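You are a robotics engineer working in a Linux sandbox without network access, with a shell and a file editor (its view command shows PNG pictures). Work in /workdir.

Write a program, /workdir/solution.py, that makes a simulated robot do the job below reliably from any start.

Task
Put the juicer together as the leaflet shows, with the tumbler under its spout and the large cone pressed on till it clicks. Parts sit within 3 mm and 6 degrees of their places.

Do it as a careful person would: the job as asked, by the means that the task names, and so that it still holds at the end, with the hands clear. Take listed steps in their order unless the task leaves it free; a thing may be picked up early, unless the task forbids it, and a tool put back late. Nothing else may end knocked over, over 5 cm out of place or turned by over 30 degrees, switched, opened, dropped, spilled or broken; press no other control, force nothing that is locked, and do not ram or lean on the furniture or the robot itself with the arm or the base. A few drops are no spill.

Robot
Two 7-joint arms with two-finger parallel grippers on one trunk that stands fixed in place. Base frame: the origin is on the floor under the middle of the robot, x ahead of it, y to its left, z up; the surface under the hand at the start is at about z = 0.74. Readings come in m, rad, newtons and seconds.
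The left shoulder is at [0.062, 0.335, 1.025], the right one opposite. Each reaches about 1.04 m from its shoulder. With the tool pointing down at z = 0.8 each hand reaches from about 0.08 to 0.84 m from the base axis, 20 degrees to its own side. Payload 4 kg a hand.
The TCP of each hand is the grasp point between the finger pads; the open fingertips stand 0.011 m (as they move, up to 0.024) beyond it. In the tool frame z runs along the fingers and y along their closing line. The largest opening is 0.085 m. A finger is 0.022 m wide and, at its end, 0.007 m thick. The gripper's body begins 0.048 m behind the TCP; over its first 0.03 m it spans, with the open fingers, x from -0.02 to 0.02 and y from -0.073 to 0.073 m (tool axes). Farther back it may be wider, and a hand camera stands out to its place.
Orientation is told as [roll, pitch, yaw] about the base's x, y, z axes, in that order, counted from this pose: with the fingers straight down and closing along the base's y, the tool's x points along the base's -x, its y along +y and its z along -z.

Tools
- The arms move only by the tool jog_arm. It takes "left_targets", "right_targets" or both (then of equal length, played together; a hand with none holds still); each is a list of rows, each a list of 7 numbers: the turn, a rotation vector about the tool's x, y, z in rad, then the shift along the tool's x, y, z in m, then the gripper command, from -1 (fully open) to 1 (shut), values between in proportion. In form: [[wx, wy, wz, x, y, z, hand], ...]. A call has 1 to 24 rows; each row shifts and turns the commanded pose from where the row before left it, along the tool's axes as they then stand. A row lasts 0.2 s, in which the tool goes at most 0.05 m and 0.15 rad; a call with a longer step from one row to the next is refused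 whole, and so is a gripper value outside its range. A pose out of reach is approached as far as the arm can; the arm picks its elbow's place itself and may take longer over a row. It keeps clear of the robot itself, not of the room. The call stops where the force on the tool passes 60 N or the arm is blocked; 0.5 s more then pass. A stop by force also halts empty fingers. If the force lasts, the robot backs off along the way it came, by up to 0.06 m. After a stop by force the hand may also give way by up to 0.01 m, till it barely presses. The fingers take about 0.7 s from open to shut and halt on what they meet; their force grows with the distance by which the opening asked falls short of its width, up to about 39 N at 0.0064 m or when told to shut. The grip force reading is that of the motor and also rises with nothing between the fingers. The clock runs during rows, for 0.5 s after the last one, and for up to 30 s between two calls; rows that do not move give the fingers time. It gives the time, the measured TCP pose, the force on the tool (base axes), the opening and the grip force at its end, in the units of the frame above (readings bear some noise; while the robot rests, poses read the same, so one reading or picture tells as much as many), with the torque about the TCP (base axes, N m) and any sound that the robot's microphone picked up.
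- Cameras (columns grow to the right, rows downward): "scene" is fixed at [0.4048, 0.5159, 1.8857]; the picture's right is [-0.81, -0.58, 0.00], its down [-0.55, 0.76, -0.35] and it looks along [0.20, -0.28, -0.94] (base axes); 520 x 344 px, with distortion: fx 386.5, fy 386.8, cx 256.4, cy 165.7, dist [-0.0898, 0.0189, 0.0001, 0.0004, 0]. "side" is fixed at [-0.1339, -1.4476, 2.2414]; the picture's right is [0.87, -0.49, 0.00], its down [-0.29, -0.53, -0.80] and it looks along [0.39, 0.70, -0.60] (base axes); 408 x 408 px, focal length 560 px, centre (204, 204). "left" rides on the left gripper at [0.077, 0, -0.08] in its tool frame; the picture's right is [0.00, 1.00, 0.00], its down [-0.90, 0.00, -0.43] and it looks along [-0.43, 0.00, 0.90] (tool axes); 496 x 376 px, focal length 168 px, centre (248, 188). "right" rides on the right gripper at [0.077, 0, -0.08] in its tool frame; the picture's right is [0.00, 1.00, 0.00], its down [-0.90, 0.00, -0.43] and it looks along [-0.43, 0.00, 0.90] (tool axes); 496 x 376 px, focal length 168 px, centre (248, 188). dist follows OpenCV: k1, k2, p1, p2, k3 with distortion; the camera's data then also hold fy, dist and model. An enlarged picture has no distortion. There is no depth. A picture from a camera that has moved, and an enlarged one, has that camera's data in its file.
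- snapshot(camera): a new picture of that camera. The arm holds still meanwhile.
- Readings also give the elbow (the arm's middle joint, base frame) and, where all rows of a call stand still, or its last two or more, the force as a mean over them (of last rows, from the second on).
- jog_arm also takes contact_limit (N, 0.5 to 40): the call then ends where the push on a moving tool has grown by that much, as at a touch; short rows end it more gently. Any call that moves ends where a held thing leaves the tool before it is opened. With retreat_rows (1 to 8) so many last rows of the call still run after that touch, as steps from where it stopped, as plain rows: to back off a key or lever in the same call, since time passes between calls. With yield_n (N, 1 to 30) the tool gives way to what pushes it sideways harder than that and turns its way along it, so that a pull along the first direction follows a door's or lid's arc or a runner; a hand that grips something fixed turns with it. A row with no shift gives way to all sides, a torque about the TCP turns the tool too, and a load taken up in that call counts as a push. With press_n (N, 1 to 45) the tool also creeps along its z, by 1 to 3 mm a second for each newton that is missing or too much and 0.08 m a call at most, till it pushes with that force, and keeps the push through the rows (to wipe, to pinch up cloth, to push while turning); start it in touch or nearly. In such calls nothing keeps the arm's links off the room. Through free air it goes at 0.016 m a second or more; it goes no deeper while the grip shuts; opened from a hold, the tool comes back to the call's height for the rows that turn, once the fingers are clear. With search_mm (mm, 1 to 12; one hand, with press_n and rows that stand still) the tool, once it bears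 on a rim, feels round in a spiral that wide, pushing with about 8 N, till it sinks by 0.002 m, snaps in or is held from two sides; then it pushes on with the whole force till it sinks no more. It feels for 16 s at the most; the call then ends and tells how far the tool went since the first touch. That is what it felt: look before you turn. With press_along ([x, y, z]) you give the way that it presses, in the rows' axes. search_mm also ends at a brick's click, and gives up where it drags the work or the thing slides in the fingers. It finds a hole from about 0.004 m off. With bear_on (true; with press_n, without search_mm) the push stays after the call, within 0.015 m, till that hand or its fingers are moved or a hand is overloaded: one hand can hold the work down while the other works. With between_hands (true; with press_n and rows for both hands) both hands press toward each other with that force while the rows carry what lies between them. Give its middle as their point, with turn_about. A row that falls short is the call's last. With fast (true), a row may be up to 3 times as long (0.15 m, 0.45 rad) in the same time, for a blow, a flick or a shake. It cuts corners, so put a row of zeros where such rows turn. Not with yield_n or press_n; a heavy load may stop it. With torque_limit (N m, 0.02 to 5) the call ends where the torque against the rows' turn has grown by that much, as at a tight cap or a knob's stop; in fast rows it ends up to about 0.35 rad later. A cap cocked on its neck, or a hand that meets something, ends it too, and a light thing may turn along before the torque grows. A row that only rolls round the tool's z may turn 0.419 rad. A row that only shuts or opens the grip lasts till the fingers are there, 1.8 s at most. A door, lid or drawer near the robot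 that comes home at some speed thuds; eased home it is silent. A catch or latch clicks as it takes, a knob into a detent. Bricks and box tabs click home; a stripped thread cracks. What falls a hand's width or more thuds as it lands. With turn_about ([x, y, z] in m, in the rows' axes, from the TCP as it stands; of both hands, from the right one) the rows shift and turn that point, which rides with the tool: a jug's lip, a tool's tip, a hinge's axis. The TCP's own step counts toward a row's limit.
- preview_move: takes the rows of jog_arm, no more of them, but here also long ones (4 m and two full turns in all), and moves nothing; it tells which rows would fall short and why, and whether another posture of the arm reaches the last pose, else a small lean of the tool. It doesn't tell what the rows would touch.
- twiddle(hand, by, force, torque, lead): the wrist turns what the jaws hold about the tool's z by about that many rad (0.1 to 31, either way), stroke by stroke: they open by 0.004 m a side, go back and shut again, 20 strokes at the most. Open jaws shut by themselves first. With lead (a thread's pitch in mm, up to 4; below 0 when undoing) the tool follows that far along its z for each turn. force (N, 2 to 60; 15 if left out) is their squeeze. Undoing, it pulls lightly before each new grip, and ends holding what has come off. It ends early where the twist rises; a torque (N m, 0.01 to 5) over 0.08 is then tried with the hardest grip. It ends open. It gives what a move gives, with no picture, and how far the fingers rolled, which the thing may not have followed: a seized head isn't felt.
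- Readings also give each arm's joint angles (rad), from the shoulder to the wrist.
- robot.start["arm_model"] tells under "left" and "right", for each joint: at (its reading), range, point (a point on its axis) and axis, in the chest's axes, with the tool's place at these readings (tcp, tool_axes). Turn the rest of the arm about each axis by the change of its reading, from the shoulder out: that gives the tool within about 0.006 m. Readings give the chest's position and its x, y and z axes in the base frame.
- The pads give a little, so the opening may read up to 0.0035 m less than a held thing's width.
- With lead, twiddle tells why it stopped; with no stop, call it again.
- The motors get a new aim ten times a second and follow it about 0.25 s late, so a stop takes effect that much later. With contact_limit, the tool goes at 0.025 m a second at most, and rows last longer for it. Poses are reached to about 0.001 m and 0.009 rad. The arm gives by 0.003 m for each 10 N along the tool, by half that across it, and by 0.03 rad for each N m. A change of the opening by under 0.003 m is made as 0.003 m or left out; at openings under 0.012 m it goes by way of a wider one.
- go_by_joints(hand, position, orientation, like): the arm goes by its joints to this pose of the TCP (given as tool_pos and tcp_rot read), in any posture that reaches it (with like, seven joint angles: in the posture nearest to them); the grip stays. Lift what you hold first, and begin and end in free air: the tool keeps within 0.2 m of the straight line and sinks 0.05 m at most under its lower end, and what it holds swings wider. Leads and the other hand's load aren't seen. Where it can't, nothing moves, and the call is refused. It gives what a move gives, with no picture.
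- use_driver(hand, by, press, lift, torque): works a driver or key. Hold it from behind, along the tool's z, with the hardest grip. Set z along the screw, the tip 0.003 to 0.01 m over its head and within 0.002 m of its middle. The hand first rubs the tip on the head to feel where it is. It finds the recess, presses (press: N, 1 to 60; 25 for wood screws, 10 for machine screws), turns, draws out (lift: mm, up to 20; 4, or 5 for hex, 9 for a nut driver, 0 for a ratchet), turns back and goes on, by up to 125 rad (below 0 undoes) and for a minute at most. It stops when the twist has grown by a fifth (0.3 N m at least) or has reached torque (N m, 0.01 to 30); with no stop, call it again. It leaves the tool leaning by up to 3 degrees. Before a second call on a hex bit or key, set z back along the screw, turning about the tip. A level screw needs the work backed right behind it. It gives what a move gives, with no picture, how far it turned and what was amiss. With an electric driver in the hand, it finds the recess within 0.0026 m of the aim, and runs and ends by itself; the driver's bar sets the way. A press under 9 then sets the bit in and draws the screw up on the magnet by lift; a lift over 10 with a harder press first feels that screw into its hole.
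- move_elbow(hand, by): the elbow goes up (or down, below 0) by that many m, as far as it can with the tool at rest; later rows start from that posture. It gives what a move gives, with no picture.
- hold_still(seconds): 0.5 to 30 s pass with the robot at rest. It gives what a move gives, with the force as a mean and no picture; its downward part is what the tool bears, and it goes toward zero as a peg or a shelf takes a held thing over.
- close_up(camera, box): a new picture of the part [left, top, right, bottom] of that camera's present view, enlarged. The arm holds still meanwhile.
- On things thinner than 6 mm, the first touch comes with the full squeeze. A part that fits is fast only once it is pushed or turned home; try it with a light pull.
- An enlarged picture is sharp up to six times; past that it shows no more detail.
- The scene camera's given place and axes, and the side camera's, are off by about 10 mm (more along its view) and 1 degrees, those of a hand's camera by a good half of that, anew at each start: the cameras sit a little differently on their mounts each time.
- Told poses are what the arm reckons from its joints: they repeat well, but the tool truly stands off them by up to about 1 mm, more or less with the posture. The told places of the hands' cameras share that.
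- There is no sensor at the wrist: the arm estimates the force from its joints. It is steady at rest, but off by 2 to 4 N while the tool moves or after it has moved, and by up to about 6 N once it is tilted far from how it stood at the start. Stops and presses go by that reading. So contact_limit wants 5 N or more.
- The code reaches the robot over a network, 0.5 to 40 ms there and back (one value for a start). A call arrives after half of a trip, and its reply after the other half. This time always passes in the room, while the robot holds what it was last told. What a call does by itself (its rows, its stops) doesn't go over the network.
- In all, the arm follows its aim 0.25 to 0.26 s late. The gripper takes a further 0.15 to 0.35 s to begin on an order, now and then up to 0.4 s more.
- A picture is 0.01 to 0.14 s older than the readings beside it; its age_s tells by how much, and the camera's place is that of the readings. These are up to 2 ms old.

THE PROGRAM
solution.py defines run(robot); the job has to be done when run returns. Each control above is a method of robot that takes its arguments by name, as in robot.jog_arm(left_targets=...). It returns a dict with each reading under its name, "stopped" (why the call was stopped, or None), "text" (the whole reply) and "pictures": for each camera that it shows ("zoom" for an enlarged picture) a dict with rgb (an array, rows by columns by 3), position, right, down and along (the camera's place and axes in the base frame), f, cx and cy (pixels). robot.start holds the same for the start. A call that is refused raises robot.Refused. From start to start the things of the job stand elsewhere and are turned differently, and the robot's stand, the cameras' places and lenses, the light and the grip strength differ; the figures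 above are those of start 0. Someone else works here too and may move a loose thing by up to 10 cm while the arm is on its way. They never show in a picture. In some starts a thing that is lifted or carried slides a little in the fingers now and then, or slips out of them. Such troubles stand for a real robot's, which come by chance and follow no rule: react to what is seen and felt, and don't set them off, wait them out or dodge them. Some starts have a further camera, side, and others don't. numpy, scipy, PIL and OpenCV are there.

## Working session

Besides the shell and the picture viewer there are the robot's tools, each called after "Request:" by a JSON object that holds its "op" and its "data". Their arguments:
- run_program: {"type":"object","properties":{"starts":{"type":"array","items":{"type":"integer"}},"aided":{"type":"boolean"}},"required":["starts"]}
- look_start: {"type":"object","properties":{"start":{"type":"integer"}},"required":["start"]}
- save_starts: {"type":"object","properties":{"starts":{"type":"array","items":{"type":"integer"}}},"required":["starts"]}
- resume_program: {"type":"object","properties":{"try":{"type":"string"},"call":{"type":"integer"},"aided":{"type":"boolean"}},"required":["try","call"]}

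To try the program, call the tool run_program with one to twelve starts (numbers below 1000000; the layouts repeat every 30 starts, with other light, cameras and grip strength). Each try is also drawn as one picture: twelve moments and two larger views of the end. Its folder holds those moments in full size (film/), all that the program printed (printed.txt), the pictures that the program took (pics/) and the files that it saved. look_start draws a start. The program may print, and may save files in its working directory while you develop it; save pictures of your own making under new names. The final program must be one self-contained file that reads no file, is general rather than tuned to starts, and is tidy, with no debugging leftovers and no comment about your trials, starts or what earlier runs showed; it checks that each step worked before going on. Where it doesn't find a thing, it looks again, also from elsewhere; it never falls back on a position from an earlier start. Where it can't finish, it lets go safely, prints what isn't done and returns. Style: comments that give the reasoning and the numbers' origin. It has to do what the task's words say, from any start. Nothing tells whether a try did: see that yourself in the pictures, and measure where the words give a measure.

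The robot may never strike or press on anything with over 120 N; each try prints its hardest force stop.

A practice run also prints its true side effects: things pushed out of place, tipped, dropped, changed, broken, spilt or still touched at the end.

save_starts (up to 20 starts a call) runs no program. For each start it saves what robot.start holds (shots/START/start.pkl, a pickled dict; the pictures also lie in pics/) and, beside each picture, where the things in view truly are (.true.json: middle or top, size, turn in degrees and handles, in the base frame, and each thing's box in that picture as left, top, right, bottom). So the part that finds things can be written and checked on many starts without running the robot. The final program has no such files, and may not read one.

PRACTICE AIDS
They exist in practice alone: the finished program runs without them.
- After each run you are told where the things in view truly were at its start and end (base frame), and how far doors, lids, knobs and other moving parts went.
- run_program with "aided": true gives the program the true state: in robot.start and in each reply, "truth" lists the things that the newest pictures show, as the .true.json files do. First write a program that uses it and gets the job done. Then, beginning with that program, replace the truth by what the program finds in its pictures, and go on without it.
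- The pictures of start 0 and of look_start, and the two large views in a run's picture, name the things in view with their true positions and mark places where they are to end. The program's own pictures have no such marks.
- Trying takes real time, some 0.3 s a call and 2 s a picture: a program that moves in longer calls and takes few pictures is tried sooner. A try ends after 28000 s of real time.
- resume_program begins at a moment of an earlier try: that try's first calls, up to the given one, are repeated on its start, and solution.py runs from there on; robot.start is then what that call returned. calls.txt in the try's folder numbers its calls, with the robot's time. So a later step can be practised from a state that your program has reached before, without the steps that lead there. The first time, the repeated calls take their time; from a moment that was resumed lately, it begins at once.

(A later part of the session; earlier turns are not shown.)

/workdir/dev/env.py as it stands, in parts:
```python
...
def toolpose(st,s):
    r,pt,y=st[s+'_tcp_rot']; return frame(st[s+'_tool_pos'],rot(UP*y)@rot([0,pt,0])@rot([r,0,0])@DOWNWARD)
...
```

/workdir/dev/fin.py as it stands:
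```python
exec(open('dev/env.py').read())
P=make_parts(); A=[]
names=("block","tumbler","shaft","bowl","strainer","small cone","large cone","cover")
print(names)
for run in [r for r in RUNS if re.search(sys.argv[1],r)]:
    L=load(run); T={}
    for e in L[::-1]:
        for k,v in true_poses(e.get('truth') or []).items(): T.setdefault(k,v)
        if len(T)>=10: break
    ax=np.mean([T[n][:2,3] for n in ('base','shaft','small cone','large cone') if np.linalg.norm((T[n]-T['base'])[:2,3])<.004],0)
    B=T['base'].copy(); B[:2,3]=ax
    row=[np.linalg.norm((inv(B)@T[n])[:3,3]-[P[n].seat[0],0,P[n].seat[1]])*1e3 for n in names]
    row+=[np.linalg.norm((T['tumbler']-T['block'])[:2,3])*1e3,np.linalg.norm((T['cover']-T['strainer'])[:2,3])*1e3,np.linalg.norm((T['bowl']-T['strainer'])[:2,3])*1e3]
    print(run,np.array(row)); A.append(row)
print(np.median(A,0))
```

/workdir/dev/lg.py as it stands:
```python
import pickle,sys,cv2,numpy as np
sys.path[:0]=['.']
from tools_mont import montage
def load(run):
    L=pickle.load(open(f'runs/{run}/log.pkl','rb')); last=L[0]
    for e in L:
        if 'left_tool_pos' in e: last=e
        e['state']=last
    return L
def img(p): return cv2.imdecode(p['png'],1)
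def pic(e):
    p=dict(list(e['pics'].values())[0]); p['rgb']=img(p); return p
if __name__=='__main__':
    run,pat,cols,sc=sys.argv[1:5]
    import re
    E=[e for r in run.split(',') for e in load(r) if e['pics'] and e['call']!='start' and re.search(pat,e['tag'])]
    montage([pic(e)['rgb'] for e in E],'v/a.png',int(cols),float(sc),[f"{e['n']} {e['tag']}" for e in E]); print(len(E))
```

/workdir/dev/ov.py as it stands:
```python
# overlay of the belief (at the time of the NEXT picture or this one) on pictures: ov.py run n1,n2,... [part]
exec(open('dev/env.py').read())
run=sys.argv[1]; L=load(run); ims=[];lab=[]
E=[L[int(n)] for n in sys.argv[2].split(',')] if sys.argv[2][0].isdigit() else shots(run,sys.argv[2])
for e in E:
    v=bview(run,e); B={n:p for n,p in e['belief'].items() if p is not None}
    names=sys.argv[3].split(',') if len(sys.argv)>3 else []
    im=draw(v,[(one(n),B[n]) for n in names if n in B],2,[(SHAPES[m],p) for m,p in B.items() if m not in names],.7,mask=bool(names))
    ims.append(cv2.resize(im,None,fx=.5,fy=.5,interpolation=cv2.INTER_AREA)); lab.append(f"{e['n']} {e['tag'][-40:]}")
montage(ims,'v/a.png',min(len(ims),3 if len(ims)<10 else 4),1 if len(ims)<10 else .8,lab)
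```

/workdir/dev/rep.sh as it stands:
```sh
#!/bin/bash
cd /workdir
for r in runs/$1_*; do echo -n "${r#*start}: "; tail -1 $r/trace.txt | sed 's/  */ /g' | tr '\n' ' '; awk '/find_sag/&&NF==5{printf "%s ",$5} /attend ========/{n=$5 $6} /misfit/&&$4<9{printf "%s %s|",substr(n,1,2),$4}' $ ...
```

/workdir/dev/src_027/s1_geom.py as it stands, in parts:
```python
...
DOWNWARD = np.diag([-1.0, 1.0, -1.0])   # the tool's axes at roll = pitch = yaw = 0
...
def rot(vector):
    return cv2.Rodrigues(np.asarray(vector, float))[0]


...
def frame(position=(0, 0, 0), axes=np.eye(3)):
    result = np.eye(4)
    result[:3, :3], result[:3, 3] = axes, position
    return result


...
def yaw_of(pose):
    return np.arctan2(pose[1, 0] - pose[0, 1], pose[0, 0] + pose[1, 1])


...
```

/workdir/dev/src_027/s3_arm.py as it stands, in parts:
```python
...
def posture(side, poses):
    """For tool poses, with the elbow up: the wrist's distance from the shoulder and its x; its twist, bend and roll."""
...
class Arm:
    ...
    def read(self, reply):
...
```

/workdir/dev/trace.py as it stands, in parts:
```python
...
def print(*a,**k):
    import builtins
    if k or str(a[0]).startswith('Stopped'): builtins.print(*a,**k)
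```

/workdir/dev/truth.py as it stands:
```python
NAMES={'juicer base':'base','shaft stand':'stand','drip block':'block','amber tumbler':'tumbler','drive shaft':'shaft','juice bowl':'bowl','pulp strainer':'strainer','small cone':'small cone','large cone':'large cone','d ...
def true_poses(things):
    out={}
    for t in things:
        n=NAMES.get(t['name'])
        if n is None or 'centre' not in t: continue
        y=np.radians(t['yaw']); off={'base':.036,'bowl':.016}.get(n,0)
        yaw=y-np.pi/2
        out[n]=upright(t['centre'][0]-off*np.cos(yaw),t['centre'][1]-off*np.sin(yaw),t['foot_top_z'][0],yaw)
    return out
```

```bash
cd /workdir; dev/rep.sh 028; python dev/fin.py '^028'; python dev/offs2.py cover '^028' | tail -14; awk '/======== small cone/{f=1} f' runs/028_start150/trace.txt | sed 's/  */ /g' | cut -c1-150 | head -150
```

```text
128:  434 653.5 END OK 1.9 real 1440 cpu 132 0.1 0.2 bl 0.24|tu 0.81|tu 0.52|sh 0.04|bo 0.18|st 0.04|sm 0.08|la 0.02|co 0.33|tu 0.20|
 196 284.9 TROUBLE in seat it slipped out of the fingers
132:  392 658.3 END OK 1.2 real 1396 cpu 116 -0.4 0.5 bl 0.05|tu 0.21|sh 0.03|bo 0.32|st 0.03|sm 0.16|la 0.10|co 0.21|tu 0.42|
137:  412 663.8 END OK 1.1 real 1437 cpu 121 -0.4 0.7 bl 0.14|tu 0.61|tu 0.16|sh 0.03|bo 0.14|st 0.17|sm 0.11|la 0.16|co 0.38|tu 0.15|
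138:  409 657.2 END OK 1.2 real 1439 cpu 124 0.6 -0.8 bl 0.53|tu 0.58|sh 0.15|bo 0.12|st 0.18|sm 0.15|la 0.19|co 0.15|tu 0.15|
 69 155.2 STOP stopped in row 3 (right hand): it sank and bears again, or is held from two sides; the commande
 164 286.2 TROUBLE in take it is no longer where it was
139:  373 569.5 END OK 1.0 real 1256 cpu 103 -0.0 -0.3 bl 0.35|tu 0.18|sh 0.03|bo 0.13|st 0.12|sm 0.10|la 0.11|co 0.35|tu 0.25|
 50 127.5 TROUBLE in take it is no longer where it was
150:  772 1676.4 END ['small cone', 'large cone', 'cover'] 387.7 real 3500 cpu 473 0.3 0.5 bl 0.15|tu 0.02|sh 0.04|bo 0.21|st 0.23|sm 0.17|la 1.63|la 1.49|la 1.38|la 1.50|la 1.69|
 295 488.1 STOP? force [ 6.5 -13.0 7.9] /attend:large cone/seat:large cone
 296 488.8 STOP? force [ 4.3 -15.5 7.8] /attend:large cone/seat:large cone
 298 488.8 TROUBLE in seat the juicer is no longer where it was
 372 672.5 STOP stopped in row 3 (left hand): it sank and bears again, or is held from two sides; the commande
 411 748.6 STOP stopped in row 3 (left hand): it sank and bears again, or is held from two sides; the commande
 437 797.8 TROUBLE in take it is not between the fingers
 475 879.3 STOP stopped in row 3 (left hand): it sank and bears again, or is held from two sides; the commande
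 476 883.4 STOP stopped in row 3 (left hand): it sank and bears again, or is held from two sides; the commande
 518 974.1 STOP stopped in row 3 (left hand): it sank and bears again, or is held from two sides; the commande
 565 1074.2 TROUBLE in work_in it does not go down
 571 1084.1 TROUBLE in set_down something is in the way under it
 575 1089.5 TROUBLE in set_down something is in the way under it
 649 1283.5 TROUBLE in examine the small cone is not to be found
 707 1465.2 TROUBLE in examine the small cone is not to be found
 770 1659.6 TROUBLE in examine the small cone is not to be found
 770 1659.6 TROUBLE in attend the small cone could not be put in its place
151:  375 548.9 END OK 1.2 real 1243 cpu 96 0.3 -1.2 bl 0.14|tu 0.42|sh 0.05|bo 0.23|st 0.17|sm 0.12|la 0.33|co 0.27|tu 0.31|
152:  384 576.7 END OK 0.9 real 1308 cpu 107 -0.1 0.7 bl 0.12|tu 0.15|sh 0.11|bo 0.17|st 0.02|sm 0.06|la 0.19|co 0.40|tu 0.21|
153:  443 715.9 END OK 2.3 real 1652 cpu 142 -0.3 -1.1 bl 0.26|tu 0.29|sh 0.10|bo 0.21|st 0.07|sm 0.29|la 0.31|co 0.60|co 0.57|tu 0.40|
 61 134.4 TROUBLE in seat it slipped out of the fingers
154:  383 587.4 END OK 1.6 real 1291 cpu 105 -0.3 -0.4 bl 0.21|tu 0.08|sh 0.04|bo 0.10|st 0.09|sm 0.16|la 0.25|co 0.37|tu 0.20|
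155:  366 546.5 END OK 1.9 real 1197 cpu 100 -1.9 -0.0 bl 0.07|tu 0.53|sh 0.10|bo 0.12|st 0.14|sm 0.03|la 0.22|co 0.07|tu 0.36|
156:  440 715.5 END OK 1.8 real 1526 cpu 142 -0.0 0.3 bl 0.18|tu 0.20|sh 0.21|bo 0.27|st 0.19|sm 0.26|la 0.18|co 0.42|tu 0.27|
 167 293.8 TROUBLE in seat it slipped out of the fingers
('block', 'tumbler', 'shaft', 'bowl', 'strainer', 'small cone', 'large cone', 'cover')
028_start128 [0.8 2.1 0.1 0.5 0.1 0.1 2.0 1.0 1.4 1.0 0.6]
028_start132 [0.6 0.6 0.2 1.1 1.0 0.2 2.0 1.0 0.0 0.0 0.2]
028_start137 [0.7 0.7 0.1 0.6 1.3 0.1 2.0 1.3 0.0 0.0 1.6]
028_start138 [0.6 0.5 0.5 0.5 1.5 0.5 2.1 1.5 1.0 0.0 1.0]
028_start139 [0.3 0.3 0.3 0.4 0.7 0.3 2.0 0.7 0.0 0.0 1.0]
028_start150 [  1.0   1.9   0.5   0.9   2.3  46.0 241.3 418.3   1.4 389.1   1.4]
028_start151 [1.2 1.2 0.2 0.2 1.0 0.2 2.0 1.0 0.0 0.0 1.0]
028_start152 [0.6 0.6 0.0 0.1 1.0 0.0 2.0 0.0 0.0 1.0 1.0]
028_start153 [2.3 1.3 0.3 1.0 2.2 0.3 2.0 2.7 1.0 1.0 1.2]
028_start154 [0.8 1.6 0.9 1.0 0.6 0.6 2.1 0.5 1.0 1.0 1.1]
028_start155 [1.2 1.8 0.6 0.4 1.7 0.4 2.0 0.4 2.2 1.4 1.7]
028_start156 [0.7 1.6 0.1 1.1 2.0 0.1 2.0 2.0 1.0 0.0 0.9]
[0.7 1.3 0.2 0.6 1.2 0.2 2.0 1.0 1.0 0.5 1.0]
028_start128 l [0.5 0.3] [0.4 0.5] [0.1 0.2] [0.4 0.3] [-0.1  0.7] [-1.0 -0.1] [-1.0 -0.1]
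028_start132 l [-0.1 -0.7] [-0.5 -0.5] [-0.8 -0.2] [ 0.9 -0.1] [-0.1 -0.7] [1.0 0.2] [1.0 0.2]
028_start137 l [-0.2 -0.8] [0.5 0.1] [ 0.1 -0.1] [ 1.4 -0.9] [-0.5  0.5] [-0.9 -1.0] [-0.9 -1.0]
028_start138 l [-0.2 -0.1] [ 0.0 -0.6] [0.4 0.2] [1.0 0.1] [-0.6  0.4] [-1.5 -0.2] [-1.5 -0.2]
028_start139 l [ 0.1 -0.3] [-0.7 -0.9] [0.4 0.1] [ 1.0 -0.2] [-0.9  0.7] [-0.7  0.0] [-0.7  0.0]
028_start151 l [-0.7  0.3] [ 0.1 -0.0] [-0.3 -0.8] [ 1.4 -1.1] [-0.9  0.6] [-1.0  0.2] [-1.0  0.2]
028_start152 l [ 0.3 -0.7] [ 0.4 -0.8] [0.2 0.4] [-0.0  0.2] [-0.1  0.3] [0.0 0.0] [0.0 0.0]
028_start153 l [-0.6 -0.5] [-0.7  1.3] [ 0.4 -0.2] [4.3 0.3] [4.2 0.3] [ 1.5 -1.7] [ 2.0 -1.7]
028_start154 l [-1.0 -1.6] [-0.8 -1.8] [ 0.5 -0.4] [1.2 0.3] [-0.1 -0.3] [-0.5  0.2] [-0.5  0.2]
028_start155 l [0.3 0.4] [0.3 0.6] [-0.4 -0.2] [ 0.3 -0.2] [-0.9 -0.4] [ 0.0 -0.4] [ 0.0 -0.4]
028_start156 l [-1.0 -0.2] [-1.6  1.1] [-0.1  0.4] [-0.1  0.1] [-1.0 -0.3] [-2.0  0.1] [-2.0  0.1]
baseerr holderr hover low released after end
[-0.2 -0.4] [-0.2 -0.1] [ 0.0 -0.1] [ 1.1 -0.1] [-0.1  0.2] [-0.5 -0.2] [-0.4 -0.2]
[0.5 0.6] [0.6 0.9] [0.4 0.4] [1.1 0.5] [1.4 0.5] [1.0 0.6] [1.1 0.6]
 232 403.3 attend ======== small cone
 232 403.3 examine small cone
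 234 406.9 fit confirm1 small cone 0.79 tilt 0.0/0 err [-1.0 -0.3 0.0] yaw 11.6 moved [0.3 0.9 0.0]
 234 406.9 misfit 37.03 
 234 406.9 examine base
 238 415.3 fit confirm1 base 0.66 tilt 0.0/0 err [-0.5 -1.2 -0.0] yaw 0.8 moved [-0.4 0.6 0.0]
 238 415.3 take left lean 15/15
 242 421.2 fit measure1 small cone 0.72 tilt 0.0/0 err [-1.5 -0.3 0.0] yaw 11.6 moved [-0.5 -0.0 0.0]
 249 426.6 fit measure1 small cone 0.59 tilt 0.0/0 err [-1.6 -0.3 0.0] yaw 11.6 moved [-0.1 0.0 0.0]
 250 428.5 take gap 40.8
 252 429.4 fit check_hold1 small cone 0.66 tilt 0.0/0 err [-0.6 -0.2 -0.2] yaw 11.6 moved [ 0.0 -0.2 0.0]
 252 429.4 seat 
 255 437.0 fit check_hold1 small cone 0.59 tilt 0.1/0 err [-1.2 -0.4 -0.5] yaw 11.9 moved [-0.0 0.0 0.0]
 256 437.0 work_in TRUE rel [ -0.2 0.3 186.0] yaw -11 tilt 0
 261 443.6 lower 32.1 F [ 0.6 -1.8 2.1] 
 262 443.6 fit check_hold1 small cone 0.57 tilt 0.3/0 err [-1.5 -0.1 -0.9] yaw 11.9 moved [ 0.0 -0.0 0.0]
 268 452.5 lower -0.2 F [-0.9 -1.9 4.4] 
 268 452.5 work_in [ 0.4 0.1 -0.2]
 273 458.0 examine small cone
 275 459.4 fit sight_juicer1 base 0.65 tilt 0.0/0 err [-0.1 -1.1 -0.0] yaw 0.8 moved [0.4 0.1 0.0]
 276 459.4 fit confirm1 small cone 0.72 tilt 0.0/0 err [-0.9 -0.0 0.0] yaw 12.3 moved [-0.7 0.4 0.0]
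 276 459.4 misfit 0.17 TRUE rel [ -0.2 0.3 136.0] yaw 0 tilt 0
 276 459.4 attend ======== large cone
 276 459.4 examine large cone
 278 462.9 fit confirm1 large cone 0.78 tilt 0.0/0 err [-1.3 0.3 0.0] moved [-0.2 0.5 0.0]
 278 462.9 misfit 30.67 
 278 462.9 examine base
 280 466.0 fit confirm1 base 0.67 tilt 0.0/0 err [-0.3 -1.1 -0.0] yaw 0.8 moved [ 0.3 -0.1 0.0]
 280 466.0 take left lean 0/0
 283 471.6 fit measure1 large cone 0.70 tilt 0.0/0 err [-1.3 0.3 0.0] moved [ 0.1 -0.0 0.0]
 290 477.2 fit measure1 large cone 0.72 tilt 0.0/0 err [-1.2 -0.2 0.0] moved [ 0.1 -0.4 0.0]
 291 479.2 take gap 57.2
 293 480.1 fit check_hold1 large cone 0.74 tilt 0.1/0 err [-1.3 -0.5 -0.1] moved [-0.0 0.3 0.0]
 293 480.1 seat 
 295 488.1 STOP? force [ 6.5 -13.0 7.9] /attend:large cone/seat:large cone
 296 488.8 STOP? force [ 4.3 -15.5 7.8] /attend:large cone/seat:large cone
 297 488.8 fit check_hold1 large cone 0.15 tilt 0.4/34 err [-10.7 20.4 -7.8] moved [ -0.2 -2.7 -13.4]
 298 488.8 fit sight_juicer1 base 0.15 tilt 0.0/0 err [ 16.8 -36.1 0.0] yaw -0.3 moved [-8.9 8.0 0.0]
 298 488.8 TROUBLE in seat the juicer is no longer where it was
 299 488.8 set_down 
 303 497.7 fit check_hold1 large cone 0.63 tilt 20.8/21 err [-1.1 0.3 -0.5] moved [ 6.6 -6.8 -0.3]
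 305 501.8 lower 4.6 F [ 0.1 -0.3 2.9] 
 309 507.1 examine base
 312 513.5 fit confirm1 base 0.09 tilt 0.0/0 err [ 23.8 -44.8 0.0] yaw -7.5 moved [-4.9 -4.2 0.0]
 316 523.4 fit confirm2 base 0.10 tilt 0.0/0 err [ 22.9 -45.7 0.0] yaw -8.9 moved [-6.5 -5.6 0.0]
 316 523.4 look_round [505.8 252.5 740.0] 0.2
 325 547.7 fit examine3 base 0.59 tilt 0.0/0 err [ 0.1 -1.9 0.0] yaw -0.7 moved [-25.8 42.0 0.0]
 328 555.9 fit confirm1 base 0.54 tilt 0.0/0 err [-0.5 -1.8 0.0] yaw -0.5 moved [-0.5 0.2 0.0]
 332 566.5 fit confirm2 base 0.57 tilt 0.0/0 err [-0.1 -1.8 0.0] yaw -0.6 moved [-0.2 0.1 0.0]
 335 574.5 fit confirm3 base 0.57 tilt 0.0/0 err [ 0.2 -2.0 0.0] yaw -0.6 moved [ 0.2 -0.1 0.0]
 335 574.5 examine large cone
 337 580.8 fit confirm1 large cone 0.81 tilt 0.0/0 err [-0.5 -1.7 -0.0] moved [-0.5 3.3 0.0]
 337 580.8 misfit 30.67 
 337 580.8 examine base
 340 588.3 fit confirm1 base 0.55 tilt 0.0/0 err [-0.8 -2.1 0.0] yaw -0.5 moved [-1.0 0.0 0.0]
 344 598.8 fit confirm2 base 0.59 tilt 0.0/0 err [-0.3 -1.8 0.0] yaw -0.8 moved [-0.6 0.1 0.0]
 347 605.9 fit confirm3 base 0.59 tilt 0.0/0 err [-0.1 -2.3 0.0] yaw -0.2 moved [-0.2 -0.1 0.0]
 347 605.9 take left lean 5/5
 352 620.2 fit measure1 large cone 0.69 tilt 0.0/0 err [-1.3 0.1 0.0] moved [-0.8 1.9 0.0]
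 359 626.0 fit measure1 large cone 0.74 tilt 0.0/0 err [-1.5 -0.1 0.0] moved [-0.1 -0.3 0.0]
 360 628.0 take gap 57.6
 362 628.9 fit check_hold1 large cone 0.76 tilt 0.1/0 err [-0.9 0.6 0.1] moved [0.1 0.2 0.0]
 362 628.9 seat 
 365 636.5 fit check_hold1 large cone 0.72 tilt 0.2/0 err [-1.2 -0.3 -0.4] moved [-0.0 -0.1 0.0]
 366 636.5 fit sight_juicer1 base 0.60 tilt 0.0/0 err [-0.6 -1.6 0.0] yaw -0.2 moved [-0.5 0.7 0.0]
 366 636.5 work_in TRUE rel [ -1.6 1.1 200.0] yaw -120 tilt 0
 372 672.5 STOP stopped in row 3 (left hand): it sank and bears again, or is held from two sides; the commanded pose is now th
 372 672.5 lower 1.5 F [ 0.0 -2.3 3.4] searched
 372 672.5 work_in [ 10.1 -13.3 1.5]
 377 677.9 examine large cone
 379 681.9 fit sight_juicer1 base 0.74 tilt 0.0/0 err [-1.7 -0.2 0.0] yaw -1.4 moved [-1.6 0.8 0.0]
 380 681.9 fit confirm1 large cone 0.43 tilt 0.0/0 err [-1.3 -0.4 4.0] moved [ 2.0 -9.5 0.0]
 383 690.9 fit confirm2 large cone 0.48 tilt 0.0/0 err [-1.4 -1.3 4.0] moved [ 1.9 -10.5 0.0]
 385 698.0 fit confirm3 large cone 0.56 tilt 0.8/0 err [-0.5 -0.9 0.1] moved [ 2.4 -9.9 -3.9]
 385 698.0 misfit 1.63 TRUE rel [ -8.7 6.9 134.0] yaw -117 tilt 0
 385 698.0 examine base
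 388 711.9 fit confirm1 base 0.63 tilt 0.0/0 err [-1.9 -0.4 0.0] yaw -0.7 moved [0.1 0.2 0.0]
 388 711.9 take left lean -10/-9
 392 720.8 fit measure1 large cone 0.60 tilt 0.8/0 err [-0.7 -0.5 0.1] moved [-0.2 0.4 0.0]
 399 726.3 fit measure1 large cone 0.52 tilt 0.8/0 err [-1.9 2.1 0.1] moved [-1.2 2.5 0.0]
 400 728.3 take gap 55.6
 402 731.1 fit check_hold1 large cone 0.71 tilt 0.8/0 err [-0.8 -1.1 -1.1] moved [ 1.2 -3.2 -0.6]
 402 731.1 seat 
 404 733.1 fit check_hold1 large cone 0.70 tilt 0.2/1 err [-1.0 -1.2 -0.9] moved [ 0.0 -0.0 0.0]
 405 733.1 fit sight_juicer1 base 0.52 tilt 0.0/0 err [-1.8 0.1 0.0] yaw -1.2 moved [-0.0 0.3 0.0]
 405 733.1 work_in TRUE rel [ 1.8 -0.1 199.0] yaw -120 tilt 1
 411 748.6 STOP stopped in row 3 (left hand): it sank and bears again, or is held from two sides; the commanded pose is now th
 411 748.6 lower -3.7 F [-0.4 -1.5 1.6] searched
 411 748.6 work_in [ 4.1 -8.8 -3.7]
 416 754.1 examine large cone
 418 758.7 fit sight_juicer1 base 0.74 tilt 0.0/0 err [-1.9 0.7 0.0] yaw -1.0 moved [-0.0 0.7 0.0]
 419 758.7 fit confirm1 large cone 0.41 tilt 0.0/0 err [-1.1 0.1 4.0] moved [ 3.8 -8.2 0.0]
 422 767.6 fit confirm2 large cone 0.48 tilt 0.0/0 err [-1.6 0.6 4.0] moved [ 3.2 -7.7 0.0]
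 424 774.9 fit confirm3 large cone 0.58 tilt 0.0/0 err [-0.5 -0.4 0.5] moved [ 4.4 -8.7 -3.5]
 424 774.9 misfit 1.49 TRUE rel [ -7.5 5.3 134.0] yaw -121 tilt 0
 424 774.9 examine base
 427 788.7 fit confirm1 base 0.65 tilt 0.0/0 err [-1.8 0.7 0.0] yaw -0.9 moved [0.1 0.0 0.0]
 427 788.7 take left lean 10/10
 430 792.5 fit measure1 large cone 0.47 tilt 0.0/0 err [-1.1 -0.3 0.5] moved [-0.6 0.1 0.0]
 437 797.8 fit measure1 large cone 0.43 tilt 0.0/0 err [-0.2 -1.0 0.5] moved [ 0.9 -0.7 0.0]
 437 797.8 TROUBLE in take it is not between the fingers
 440 801.8 examine base
 442 803.9 fit confirm1 base 0.65 tilt 0.0/0 err [-2.0 0.2 0.0] yaw -1.0 moved [-0.2 -0.5 0.0]
 442 803.9 examine large cone
 444 807.6 fit sight_juicer1 base 0.69 tilt 0.0/0 err [-1.6 0.7 0.0] yaw -1.0 moved [0.4 0.5 0.0]
 445 807.6 fit confirm1 large cone 0.61 tilt 0.0/0 err [-0.8 -0.2 0.5] moved [0.3 0.1 0.0]
 448 816.7 fit confirm2 large cone 0.60 tilt 0.0/0 err [-0.8 -0.2 0.5] moved [0.3 0.1 0.0]
 450 824.2 fit confirm3 large cone 0.61 tilt 0.0/0 err [-0.3 0.4 0.5] moved [0.8 0.7 0.0]
 450 824.2 misfit 1.38 TRUE rel [ -7.5 5.3 134.0] yaw -121 tilt 0
 450 824.2 examine base
 451 834.2 unwind right
 454 841.5 fit confirm1 base 0.63 tilt 0.0/0 err [-1.7 0.7 0.0] yaw -0.9 moved [-0.1 0.1 0.0]
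 454 841.5 take left lean -10/-10
 458 850.5 fit measure1 large cone 0.61 tilt 0.0/0 err [-0.8 0.4 0.5] moved [-0.5 0.1 0.0]
 465 856.0 fit measure1 large cone 0.51 tilt 0.0/0 err [-2.3 3.7 0.5] moved [-1.5 3.2 0.0]
 466 858.0 take gap 55.2
 468 860.7 fit check_hold1 large cone 0.73 tilt 0.0/0 err [-1.2 -0.6 -0.9] moved [ 1.7 -4.0 -1.0]
 468 860.7 seat 
 470 862.9 fit check_hold1 large cone 0.71 tilt 0.1/0 err [-0.5 -0.9 -0.4] moved [-0.0 0.1 0.0]
 471 862.9 fit sight_juicer1 base 0.56 tilt 0.0/0 err [-1.7 0.4 0.0] yaw -0.7 moved [ 0.2 -0.2 0.0]
 471 862.9 work_in TRUE rel [ 1.8 -0.1 201.0] yaw -121 tilt 0
 475 879.3 STOP stopped in row 3 (left hand): it sank and bears again, or is held from two sides; the commanded pose is now th
 476 883.4 STOP stopped in row 3 (left hand): it sank and bears again, or is held from two sides; the commanded pose is now th
 476 883.4 lower -4.5 F [-0.1 -2.5 2.4] searched
 476 883.4 work_in [ 8.4 -6.1 -4.5]
 481 888.7 examine large cone
 483 893.5 fit sight_juicer1 base 0.72 tilt 0.0/0 err [-1.9 0.5 0.0] yaw -1.0 moved [-0.4 -0.1 0.0]
 484 893.5 fit confirm1 large cone 0.43 tilt 0.0/0 err [-0.8 -0.8 4.0] moved [ 7.7 -5.8 0.0]
 487 902.5 fit confirm2 large cone 0.64 tilt 0.1/0 err [-0.7 -0.9 0.9] moved [ 7.8 -5.8 -3.1]
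 489 909.6 fit confirm3 large cone 0.58 tilt 0.3/0 err [-0.0 -0.8 0.1] moved [ 8.4 -5.9 -3.9]
 489 909.6 misfit 1.50 TRUE rel [ -8.2 -0.3 134.0] yaw -119 tilt 0
 489 909.6 examine base
 492 920.7 fit confirm1 base 0.61 tilt 0.0/0 err [-2.1 0.9 0.0] yaw -0.8 moved [-0.2 0.5 0.0]
 496 929.9 fit confirm2 base 0.62 tilt 0.0/0 err [-1.4 0.5 0.0] yaw -0.9 moved [0.6 0.0 0.0]
 496 929.9 take left lean 10/10
 501 941.2 fit measure1 large cone 0.49 tilt 0.3/0 err [-0.7 -1.2 0.1] moved [-0.7 -0.4 0.0]
 506 945.2 fit measure1 large cone 0.51 tilt 0.3/0 err [ 0.1 -1.3 0.1] moved [ 0.8 -0.1 0.0]
 507 947.3 take gap 57.6
 509 950.0 fit check_hold1 large cone 0.64 tilt 0.3/0 err [-0.7 -0.5 -0.3] moved [-0.7 -0.3 0.0]
 509 950.0 seat 
 511 952.1 fit check_hold1 large cone 0.67 tilt 0.3/1 err [-1.0 -1.1 -0.1] moved [ 0.1 -0.0 0.0]
 512 952.1 work_in TRUE rel [ 1.0 -0.7 200.0] yaw -122 tilt 0
 518 974.1 STOP stopped in row 3 (left hand): it sank and bears again, or is held from two sides; the commanded pose is now th
 518 974.1 lower -2.4 F [ 0.0 -1.5 2.3] searched
 518 974.1 work_in [ 8.2 -9.9 -2.4]
 523 979.4 examine large cone
 525 980.8 fit sight_juicer1 base 0.74 tilt 0.0/0 err [-1.1 -0.1 0.0] yaw -1.0 moved [ 0.2 -0.7 0.0]
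 526 980.8 fit confirm1 large cone 0.41 tilt 0.0/0 err [-1.5 -0.3 4.0] moved [ 6.9 -9.2 0.0]
 530 991.1 fit confirm2 large cone 0.47 tilt 0.0/0 err [-1.5 -0.3 4.0] moved [ 6.8 -9.2 0.0]
 532 998.3 fit confirm3 large cone 0.55 tilt 0.2/0 err [-0.7 -0.8 0.3] moved [ 7.6 -9.9 -3.7]
```

```bash
cd /workdir && python - <<'EOF'
exec(open('dev/env.py').read())
L=load('028_start150')
for e in L[290:313]:
    st=e.get('state',e)
    print(e['n'],e['call'],e['tag'][-35:],{k:(len(v) if isinstance(v,list) else v) for k,v in e['kw'].items()},np.array(st['left_tool_pos'])*1e3,np.degrees(st['left_tcp_rot']),st['left_wrist_force'],st['left_finger_gap'],e.get('stopped'),np.array(st['left_elbow'])*1e3)
    if e['pics']:
        for t in e['truth']:
            if NAMES.get(t['name']) in ('base','small cone','large cone','shaft','strainer'): print('      ',t['name'],t['centre'],t['yaw'],t.get('tilt'))
# path
p=toolpose(L[292]['state'] if 'state' in L[292] else L[292],'left')
for n in (294,295):
    for r in L[n]['kw']['left_targets']:
        p=p@frame(r[3:6],rot(r[:3])); print(n,p[:3,3]*1e3,np.degrees(yaw_of(p[:3,:3]@DOWNWARD)).round(), np.array(posture('left',p))*[1e3,1e3,57,57,57])
    print(L[n]['text'][:900])
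EOF
python dev/ov.py 028_start150 293,297,298,299,312,316,328,365,380 base
```

```text
290 close_up /take:large cone/measure:large cone {'camera': 'left', 'box': 4} [621.8  53.9 762.7] [ 0.3  0.0 93.4] [0.9, -1.3, 1.0] 0.072 None [ 413.2  226.9 1228.9]
       juicer base [0.512, 0.249, 0.8] -129.0 0
       drive shaft [0.54, 0.226, 0.878] -69.0 0
       pulp strainer [0.541, 0.226, 0.89] -115.0 0
       small cone [0.54, 0.226, 0.9] -129.0 0
       large cone [0.623, 0.053, 0.771] 48.0 0
291 jog_arm /attend:large cone/take:large cone {'left_targets': 1} [621.9  53.8 763.1] [ 0.3  0.0 93.5] [0.6, -1.4, 0.8] 0.0572 None [ 413.2  226.9 1228.9]
292 jog_arm /attend:large cone {'left_targets': 2} [621.8  53.2 771.0] [ 0.3  0.1 93.4] [-0.1, -1.4, -0.7] 0.0572 None [ 410.9  228.1 1234.0]
293 close_up nd:large cone/check_hold:large cone {'camera': 'left', 'box': 4} [621.8  53.2 771.0] [ 0.3  0.1 93.4] [-0.1, -1.4, -0.7] 0.0572 None [ 410.9  228.1 1234.0]
       juicer base [0.512, 0.249, 0.8] -129.0 0
       drive shaft [0.54, 0.226, 0.878] -69.0 0
       pulp strainer [0.541, 0.226, 0.89] -115.0 0
       small cone [0.54, 0.226, 0.9] -129.0 0
       large cone [0.623, 0.053, 0.779] 48.0 0
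294 jog_arm /attend:large cone/seat:large cone {'left_targets': 24} [545.3 214.8 965.2] [  0.4   0.0 111.8] [1.6, -5.3, 2.9] 0.0552 None [ 279.1  338.9 1384.0]
295 jog_arm /attend:large cone/seat:large cone {'left_targets': 1} [543.6 218.0 969.2] [  0.0   0.7 111.5] [6.5, -13.0, 7.9] 0.0552 None [ 273.3  341.8 1387.8]
296 jog_arm /attend:large cone/seat:large cone {'left_targets': 1} [538.3 224.8 961.7] [  0.7  -0.2 112.4] [4.3, -15.5, 7.8] 0.0552 None [ 274.0  342.9 1387.0]
297 close_up at:large cone/check_hold:large cone {'camera': 'left', 'box': 4} [538.3 224.8 961.7] [  0.7  -0.2 112.4] [4.3, -15.5, 7.8] 0.0552 None [ 274.0  342.9 1387.0]
       juicer base [0.486, 0.292, 0.8] -128.0 0
       drive shaft [0.512, 0.272, 0.879] -68.0 8
       pulp strainer [0.509, 0.284, 0.914] -130.0 27
       small cone [0.501, 0.321, 0.897] 136.0 111
       large cone [0.549, 0.201, 0.964] 71.0 34
298 close_up :large cone/sight_juicer:large cone {'camera': 'left', 'box': 4} [538.3 224.8 961.7] [  0.7  -0.2 112.4] [4.3, -15.5, 7.8] 0.0552 None [ 274.0  342.9 1387.0]
       juicer base [0.486, 0.292, 0.8] -128.0 0
       drive shaft [0.512, 0.272, 0.879] -69.0 8
       pulp strainer [0.509, 0.284, 0.915] -130.0 27
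       small cone [0.501, 0.321, 0.897] 136.0 111
       large cone [0.549, 0.201, 0.964] 71.0 35
299 close_up ck_off:large cone/glance:large cone {'camera': 'left', 'box': 4} [538.3 224.8 961.7] [  0.7  -0.2 112.4] [4.3, -15.5, 7.8] 0.0552 None [ 274.0  342.9 1387.0]
       juicer base [0.486, 0.292, 0.8] -128.0 0
       drive shaft [0.512, 0.272, 0.879] -69.0 8
       pulp strainer [0.509, 0.284, 0.915] -130.0 27
       small cone [0.501, 0.321, 0.897] 136.0 111
       large cone [0.549, 0.202, 0.964] 71.0 35
300 jog_arm _off:large cone/set_down:large cone {'left_targets': 24} [426.3  70.9 772.9] [ -0.1   0.1 133.7] [1.3, -3.6, 5.2] 0.0552 None [ 308.9  206.7 1341.0]
301 jog_arm _off:large cone/set_down:large cone {'left_targets': 2} [418.0 100.6 772.8] [  0.0  -0.1 135.3] [1.0, -2.8, 3.4] 0.0552 None [ 304.9  221.9 1349.1]
302 jog_arm _off:large cone/set_down:large cone {'left_targets': 1} [419.0  91.1 775.9] [  0.2  -0.4 135.3] [0.5, -0.5, -0.5] 0.0552 None [ 304.9  218.1 1348.1]
303 close_up wn:large cone/check_hold:large cone {'camera': 'left', 'box': 4} [419.0  91.1 775.9] [  0.2  -0.4 135.3] [0.5, -0.5, -0.5] 0.0552 None [ 304.9  218.1 1348.1]
       juicer base [0.486, 0.292, 0.8] -128.0 0
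       drive shaft [0.514, 0.269, 0.878] -68.0 0
       pulp strainer [0.515, 0.268, 0.89] -128.0 0
       small cone [0.51, 0.298, 0.892] 93.0 102
       large cone [0.435, 0.076, 0.782] 97.0 21
304 jog_arm _off:large cone/set_down:large cone {'left_targets': 4} [408.7 105.8 771.9] [ -0.5  20.0 126.6] [0.9, -1.4, 0.3] 0.0552 None [ 298.0  262.0 1365.0]
305 jog_arm et_down:large cone/lower:large cone {'left_targets': 10, 'contact_limit': 8} [409.3 105.4 763.1] [ -0.4  19.9 126.7] [0.1, -0.3, 2.9] 0.0552 stopped in row 6 (left hand): the force on the tool changed by as much as was asked; the commanded pose now lies on the row's line, as far along as the tool got [ 305.0  255.9 1358.8]
306 jog_arm _off:large cone/set_down:large cone {'left_targets': 1} [409.2 105.5 763.0] [ -0.4  19.9 126.7] [0.3, -0.4, 2.0] 0.0652 None [ 305.0  255.9 1358.8]
307 jog_arm _off:large cone/set_down:large cone {'left_targets': 3} [409.5 105.1 775.3] [ -0.4  19.9 126.7] [0.3, -0.7, 0.7] 0.0652 None [ 296.0  265.1 1367.0]
308 jog_arm _off:large cone/set_down:large cone {'left_targets': 7} [389.4 130.7 864.2] [ -0.5  19.9 126.7] [1.9, -1.8, 0.1] 0.0652 None [ 211.0  345.9 1416.9]
309 jog_arm _off:large cone/set_down:large cone {'left_targets': 1} [389.4 130.7 864.0] [ -0.5  19.9 126.2] [1.7, -1.7, 0.4] 0.0852 None [ 213.0  347.9 1417.0]
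310 jog_arm arge cone/examine:base/confirm:base {'left_targets': 16} [ 481.6  500.7 1079.6] [   0.3    0.1 -159.1] [0.4, -2.8, 1.1] 0.0852 None [ 180.1  415.0 1419.0]
311 jog_arm arge cone/examine:base/confirm:base {'left_targets': 8} [472.1 243.5 976.9] [   0.2   25.3 -165.3] [-0.2, -0.8, 1.7] 0.0852 None [ 118.9  328.0 1441.1]
312 close_up arge cone/examine:base/confirm:base {'camera': 'left', 'box': 4} [472.1 243.5 976.9] [   0.2   25.3 -165.3] [-0.2, -0.8, 1.7] 0.0852 None [ 118.9  328.0 1441.1]
       juicer base [0.486, 0.292, 0.8] -128.0 0
       drive shaft [0.514, 0.269, 0.878] -68.0 0
       pulp strainer [0.515, 0.268, 0.89] -128.0 0
       small cone [0.51, 0.298, 0.892] 93.0 102
       large cone [0.42, 0.095, 0.771] 91.0 0
294 [626.8  45.3 771.5] 94.0 [640.3 628.4  -0.2  60.4 -59.0]
294 [637.6  28.5 771.5] 95.0 [657.5 639.2  -0.2  63.7 -57.1]
294 [648.3  11.8 771.5] 96.0 [674.9 650.1  -0.2  67.4 -55.1]
294 [659.2  -4.8 771.4] 97.0 [692.5 661.1  -0.3  71.7 -53.1]
294 [666.0 -20.7 771.4] 100.0 [706.4 668.1  -0.3  75.7 -49.3]
294 [665.2  -4.4 771.3] 104.0 [697.8 667.6  -0.3  73.2 -46.9]
294 [656.1  13.2 771.4] 105.0 [681.4 658.5  -0.4  69.0 -46.8]
294 [646.7  30.8 771.4] 106.0 [665.1 649.2  -0.4  65.4 -46.9]
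294 [637.3  48.3 771.4] 107.0 [648.9 639.8  -0.4  62.1 -47.1]
294 [627.8  65.8 771.4] 107.0 [632.9 630.4  -0.4  59.2 -47.5]
294 [621.2  78.1 785.4] 108.0 [623.1 623.8  -0.4  58.8 -47.8]
294 [614.5  90.3 799.6] 108.0 [614.0 617.2  -0.4  58.7 -48.2]
294 [609.6  99.5 816.3] 108.0 [608.5 612.3  -0.4  59.4 -48.5]
294 [605.4 107.3 834.1] 109.0 [604.9 608.1  -0.4  60.5 -48.8]
294 [601.2 115.1 851.9] 109.0 [602.0 603.9  -0.4  61.8 -49.1]
294 [597.0 123.0 869.7] 109.0 [599.8 599.8  -0.4  63.3 -49.4]
294 [592.8 130.8 887.5] 109.0 [598.1 595.6  -0.4  64.8 -49.7]
294 [588.6 138.6 905.3] 110.0 [597.2 591.4  -0.4  66.5 -50.0]
294 [584.4 146.4 923.1] 110.0 [596.9 587.2  -0.4  68.2 -50.4]
294 [580.2 154.2 940.9] 110.0 [597.2 583.0  -0.3  70.1 -50.7]
294 [573.2 166.9 952.4] 111.0 [591.9 576.1  -0.3  70.7 -51.4]
294 [564.2 183.3 959.1] 111.0 [582.4 567.1  -0.3  70.3 -52.3]
294 [554.9 200.2 962.6] 111.0 [571.6 557.8  -0.3  69.5 -53.3]
294 [545.3 217.6 962.6] 112.0 [559.4 548.2  -0.3  68.2 -54.4]
t: 487.4
left_tool_pos: [0.5453, 0.2148, 0.9652]
left_tcp_rot: [0.007, 0.0, 1.951]
left_wrist_force: [1.6, -5.3, 2.9]
left_moment: [0.17, -0.17, -0.23]
left_finger_gap: 0.0552
left_gripper_force: 34.2
left_joint angles: [-0.014, 0.555, -0.398, 1.419, 0.213, 1.218, 0.784]
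left_elbow: [0.2791, 0.3389, 1.384]
right_tool_pos: [0.4801, -0.4998, 1.0806]
right_tcp_rot: [-0.005, 0.005, 2.775]
right_wrist_force: [0.0, -1.3, -0.9]
right_moment: [0.06, 0.07, -0.04]
right_finger_gap: 0.0848
right_gripper_force: 0.0
right_joint angles: [-0.426, 0.339, -0.052, 1.333, 0.014, 1.464, 0.009]
right_elbow: [0.1849, -0.392, 1.422]
left joints allow a turn about the tool's z of: [2.967, -4.887]
chest position: [-0.0001, -0.0002, 1.0249]
chest axes: [[1.0, 0.0, 0.0], [0.0, 1.0, 0.0001], [0.0, -0.0001, 1.0]]
295 [540.4 226.3 962.6] 112.0 [553.5 543.4  -0.3  67.6 -55.0]
t: 488.1
left_tool_pos: [0.5436, 0.218, 0.9692]
left_tcp_rot: [0.0, 0.012, 1.946]
left_wrist_force: [6.5, -13.0, 7.9]
left_moment: [0.1, -0.27, -0.28]
left_finger_gap: 0.0552
left_gripper_force: 34.5
left_joint angles: [-0.03, 0.538, -0.403, 1.436, 0.208, 1.204, 0.799]
left_elbow: [0.2733, 0.3418, 1.3878]
right_tool_pos: [0.4801, -0.5, 1.0806]
right_tcp_rot: [-0.005, 0.005, 2.775]
right_wrist_force: [0.1, -1.4, -1.1]
right_moment: [0.06, 0.07, -0.08]
right_finger_gap: 0.0848
right_gripper_force: 0.0
right_joint angles: [-0.426, 0.339, -0.052, 1.333, 0.014, 1.464, 0.009]
right_elbow: [0.1849, -0.392, 1.422]
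left joints allow a turn about the tool's z of: [2.967, -4.887]
chest position: [-0.0, -0.0004, 1.0249]
chest axes: [[1.0, -0.0001, 0.0], [0.0001, 1.0, 0.0003], [0.0, -0.0003, 1.0]]
```

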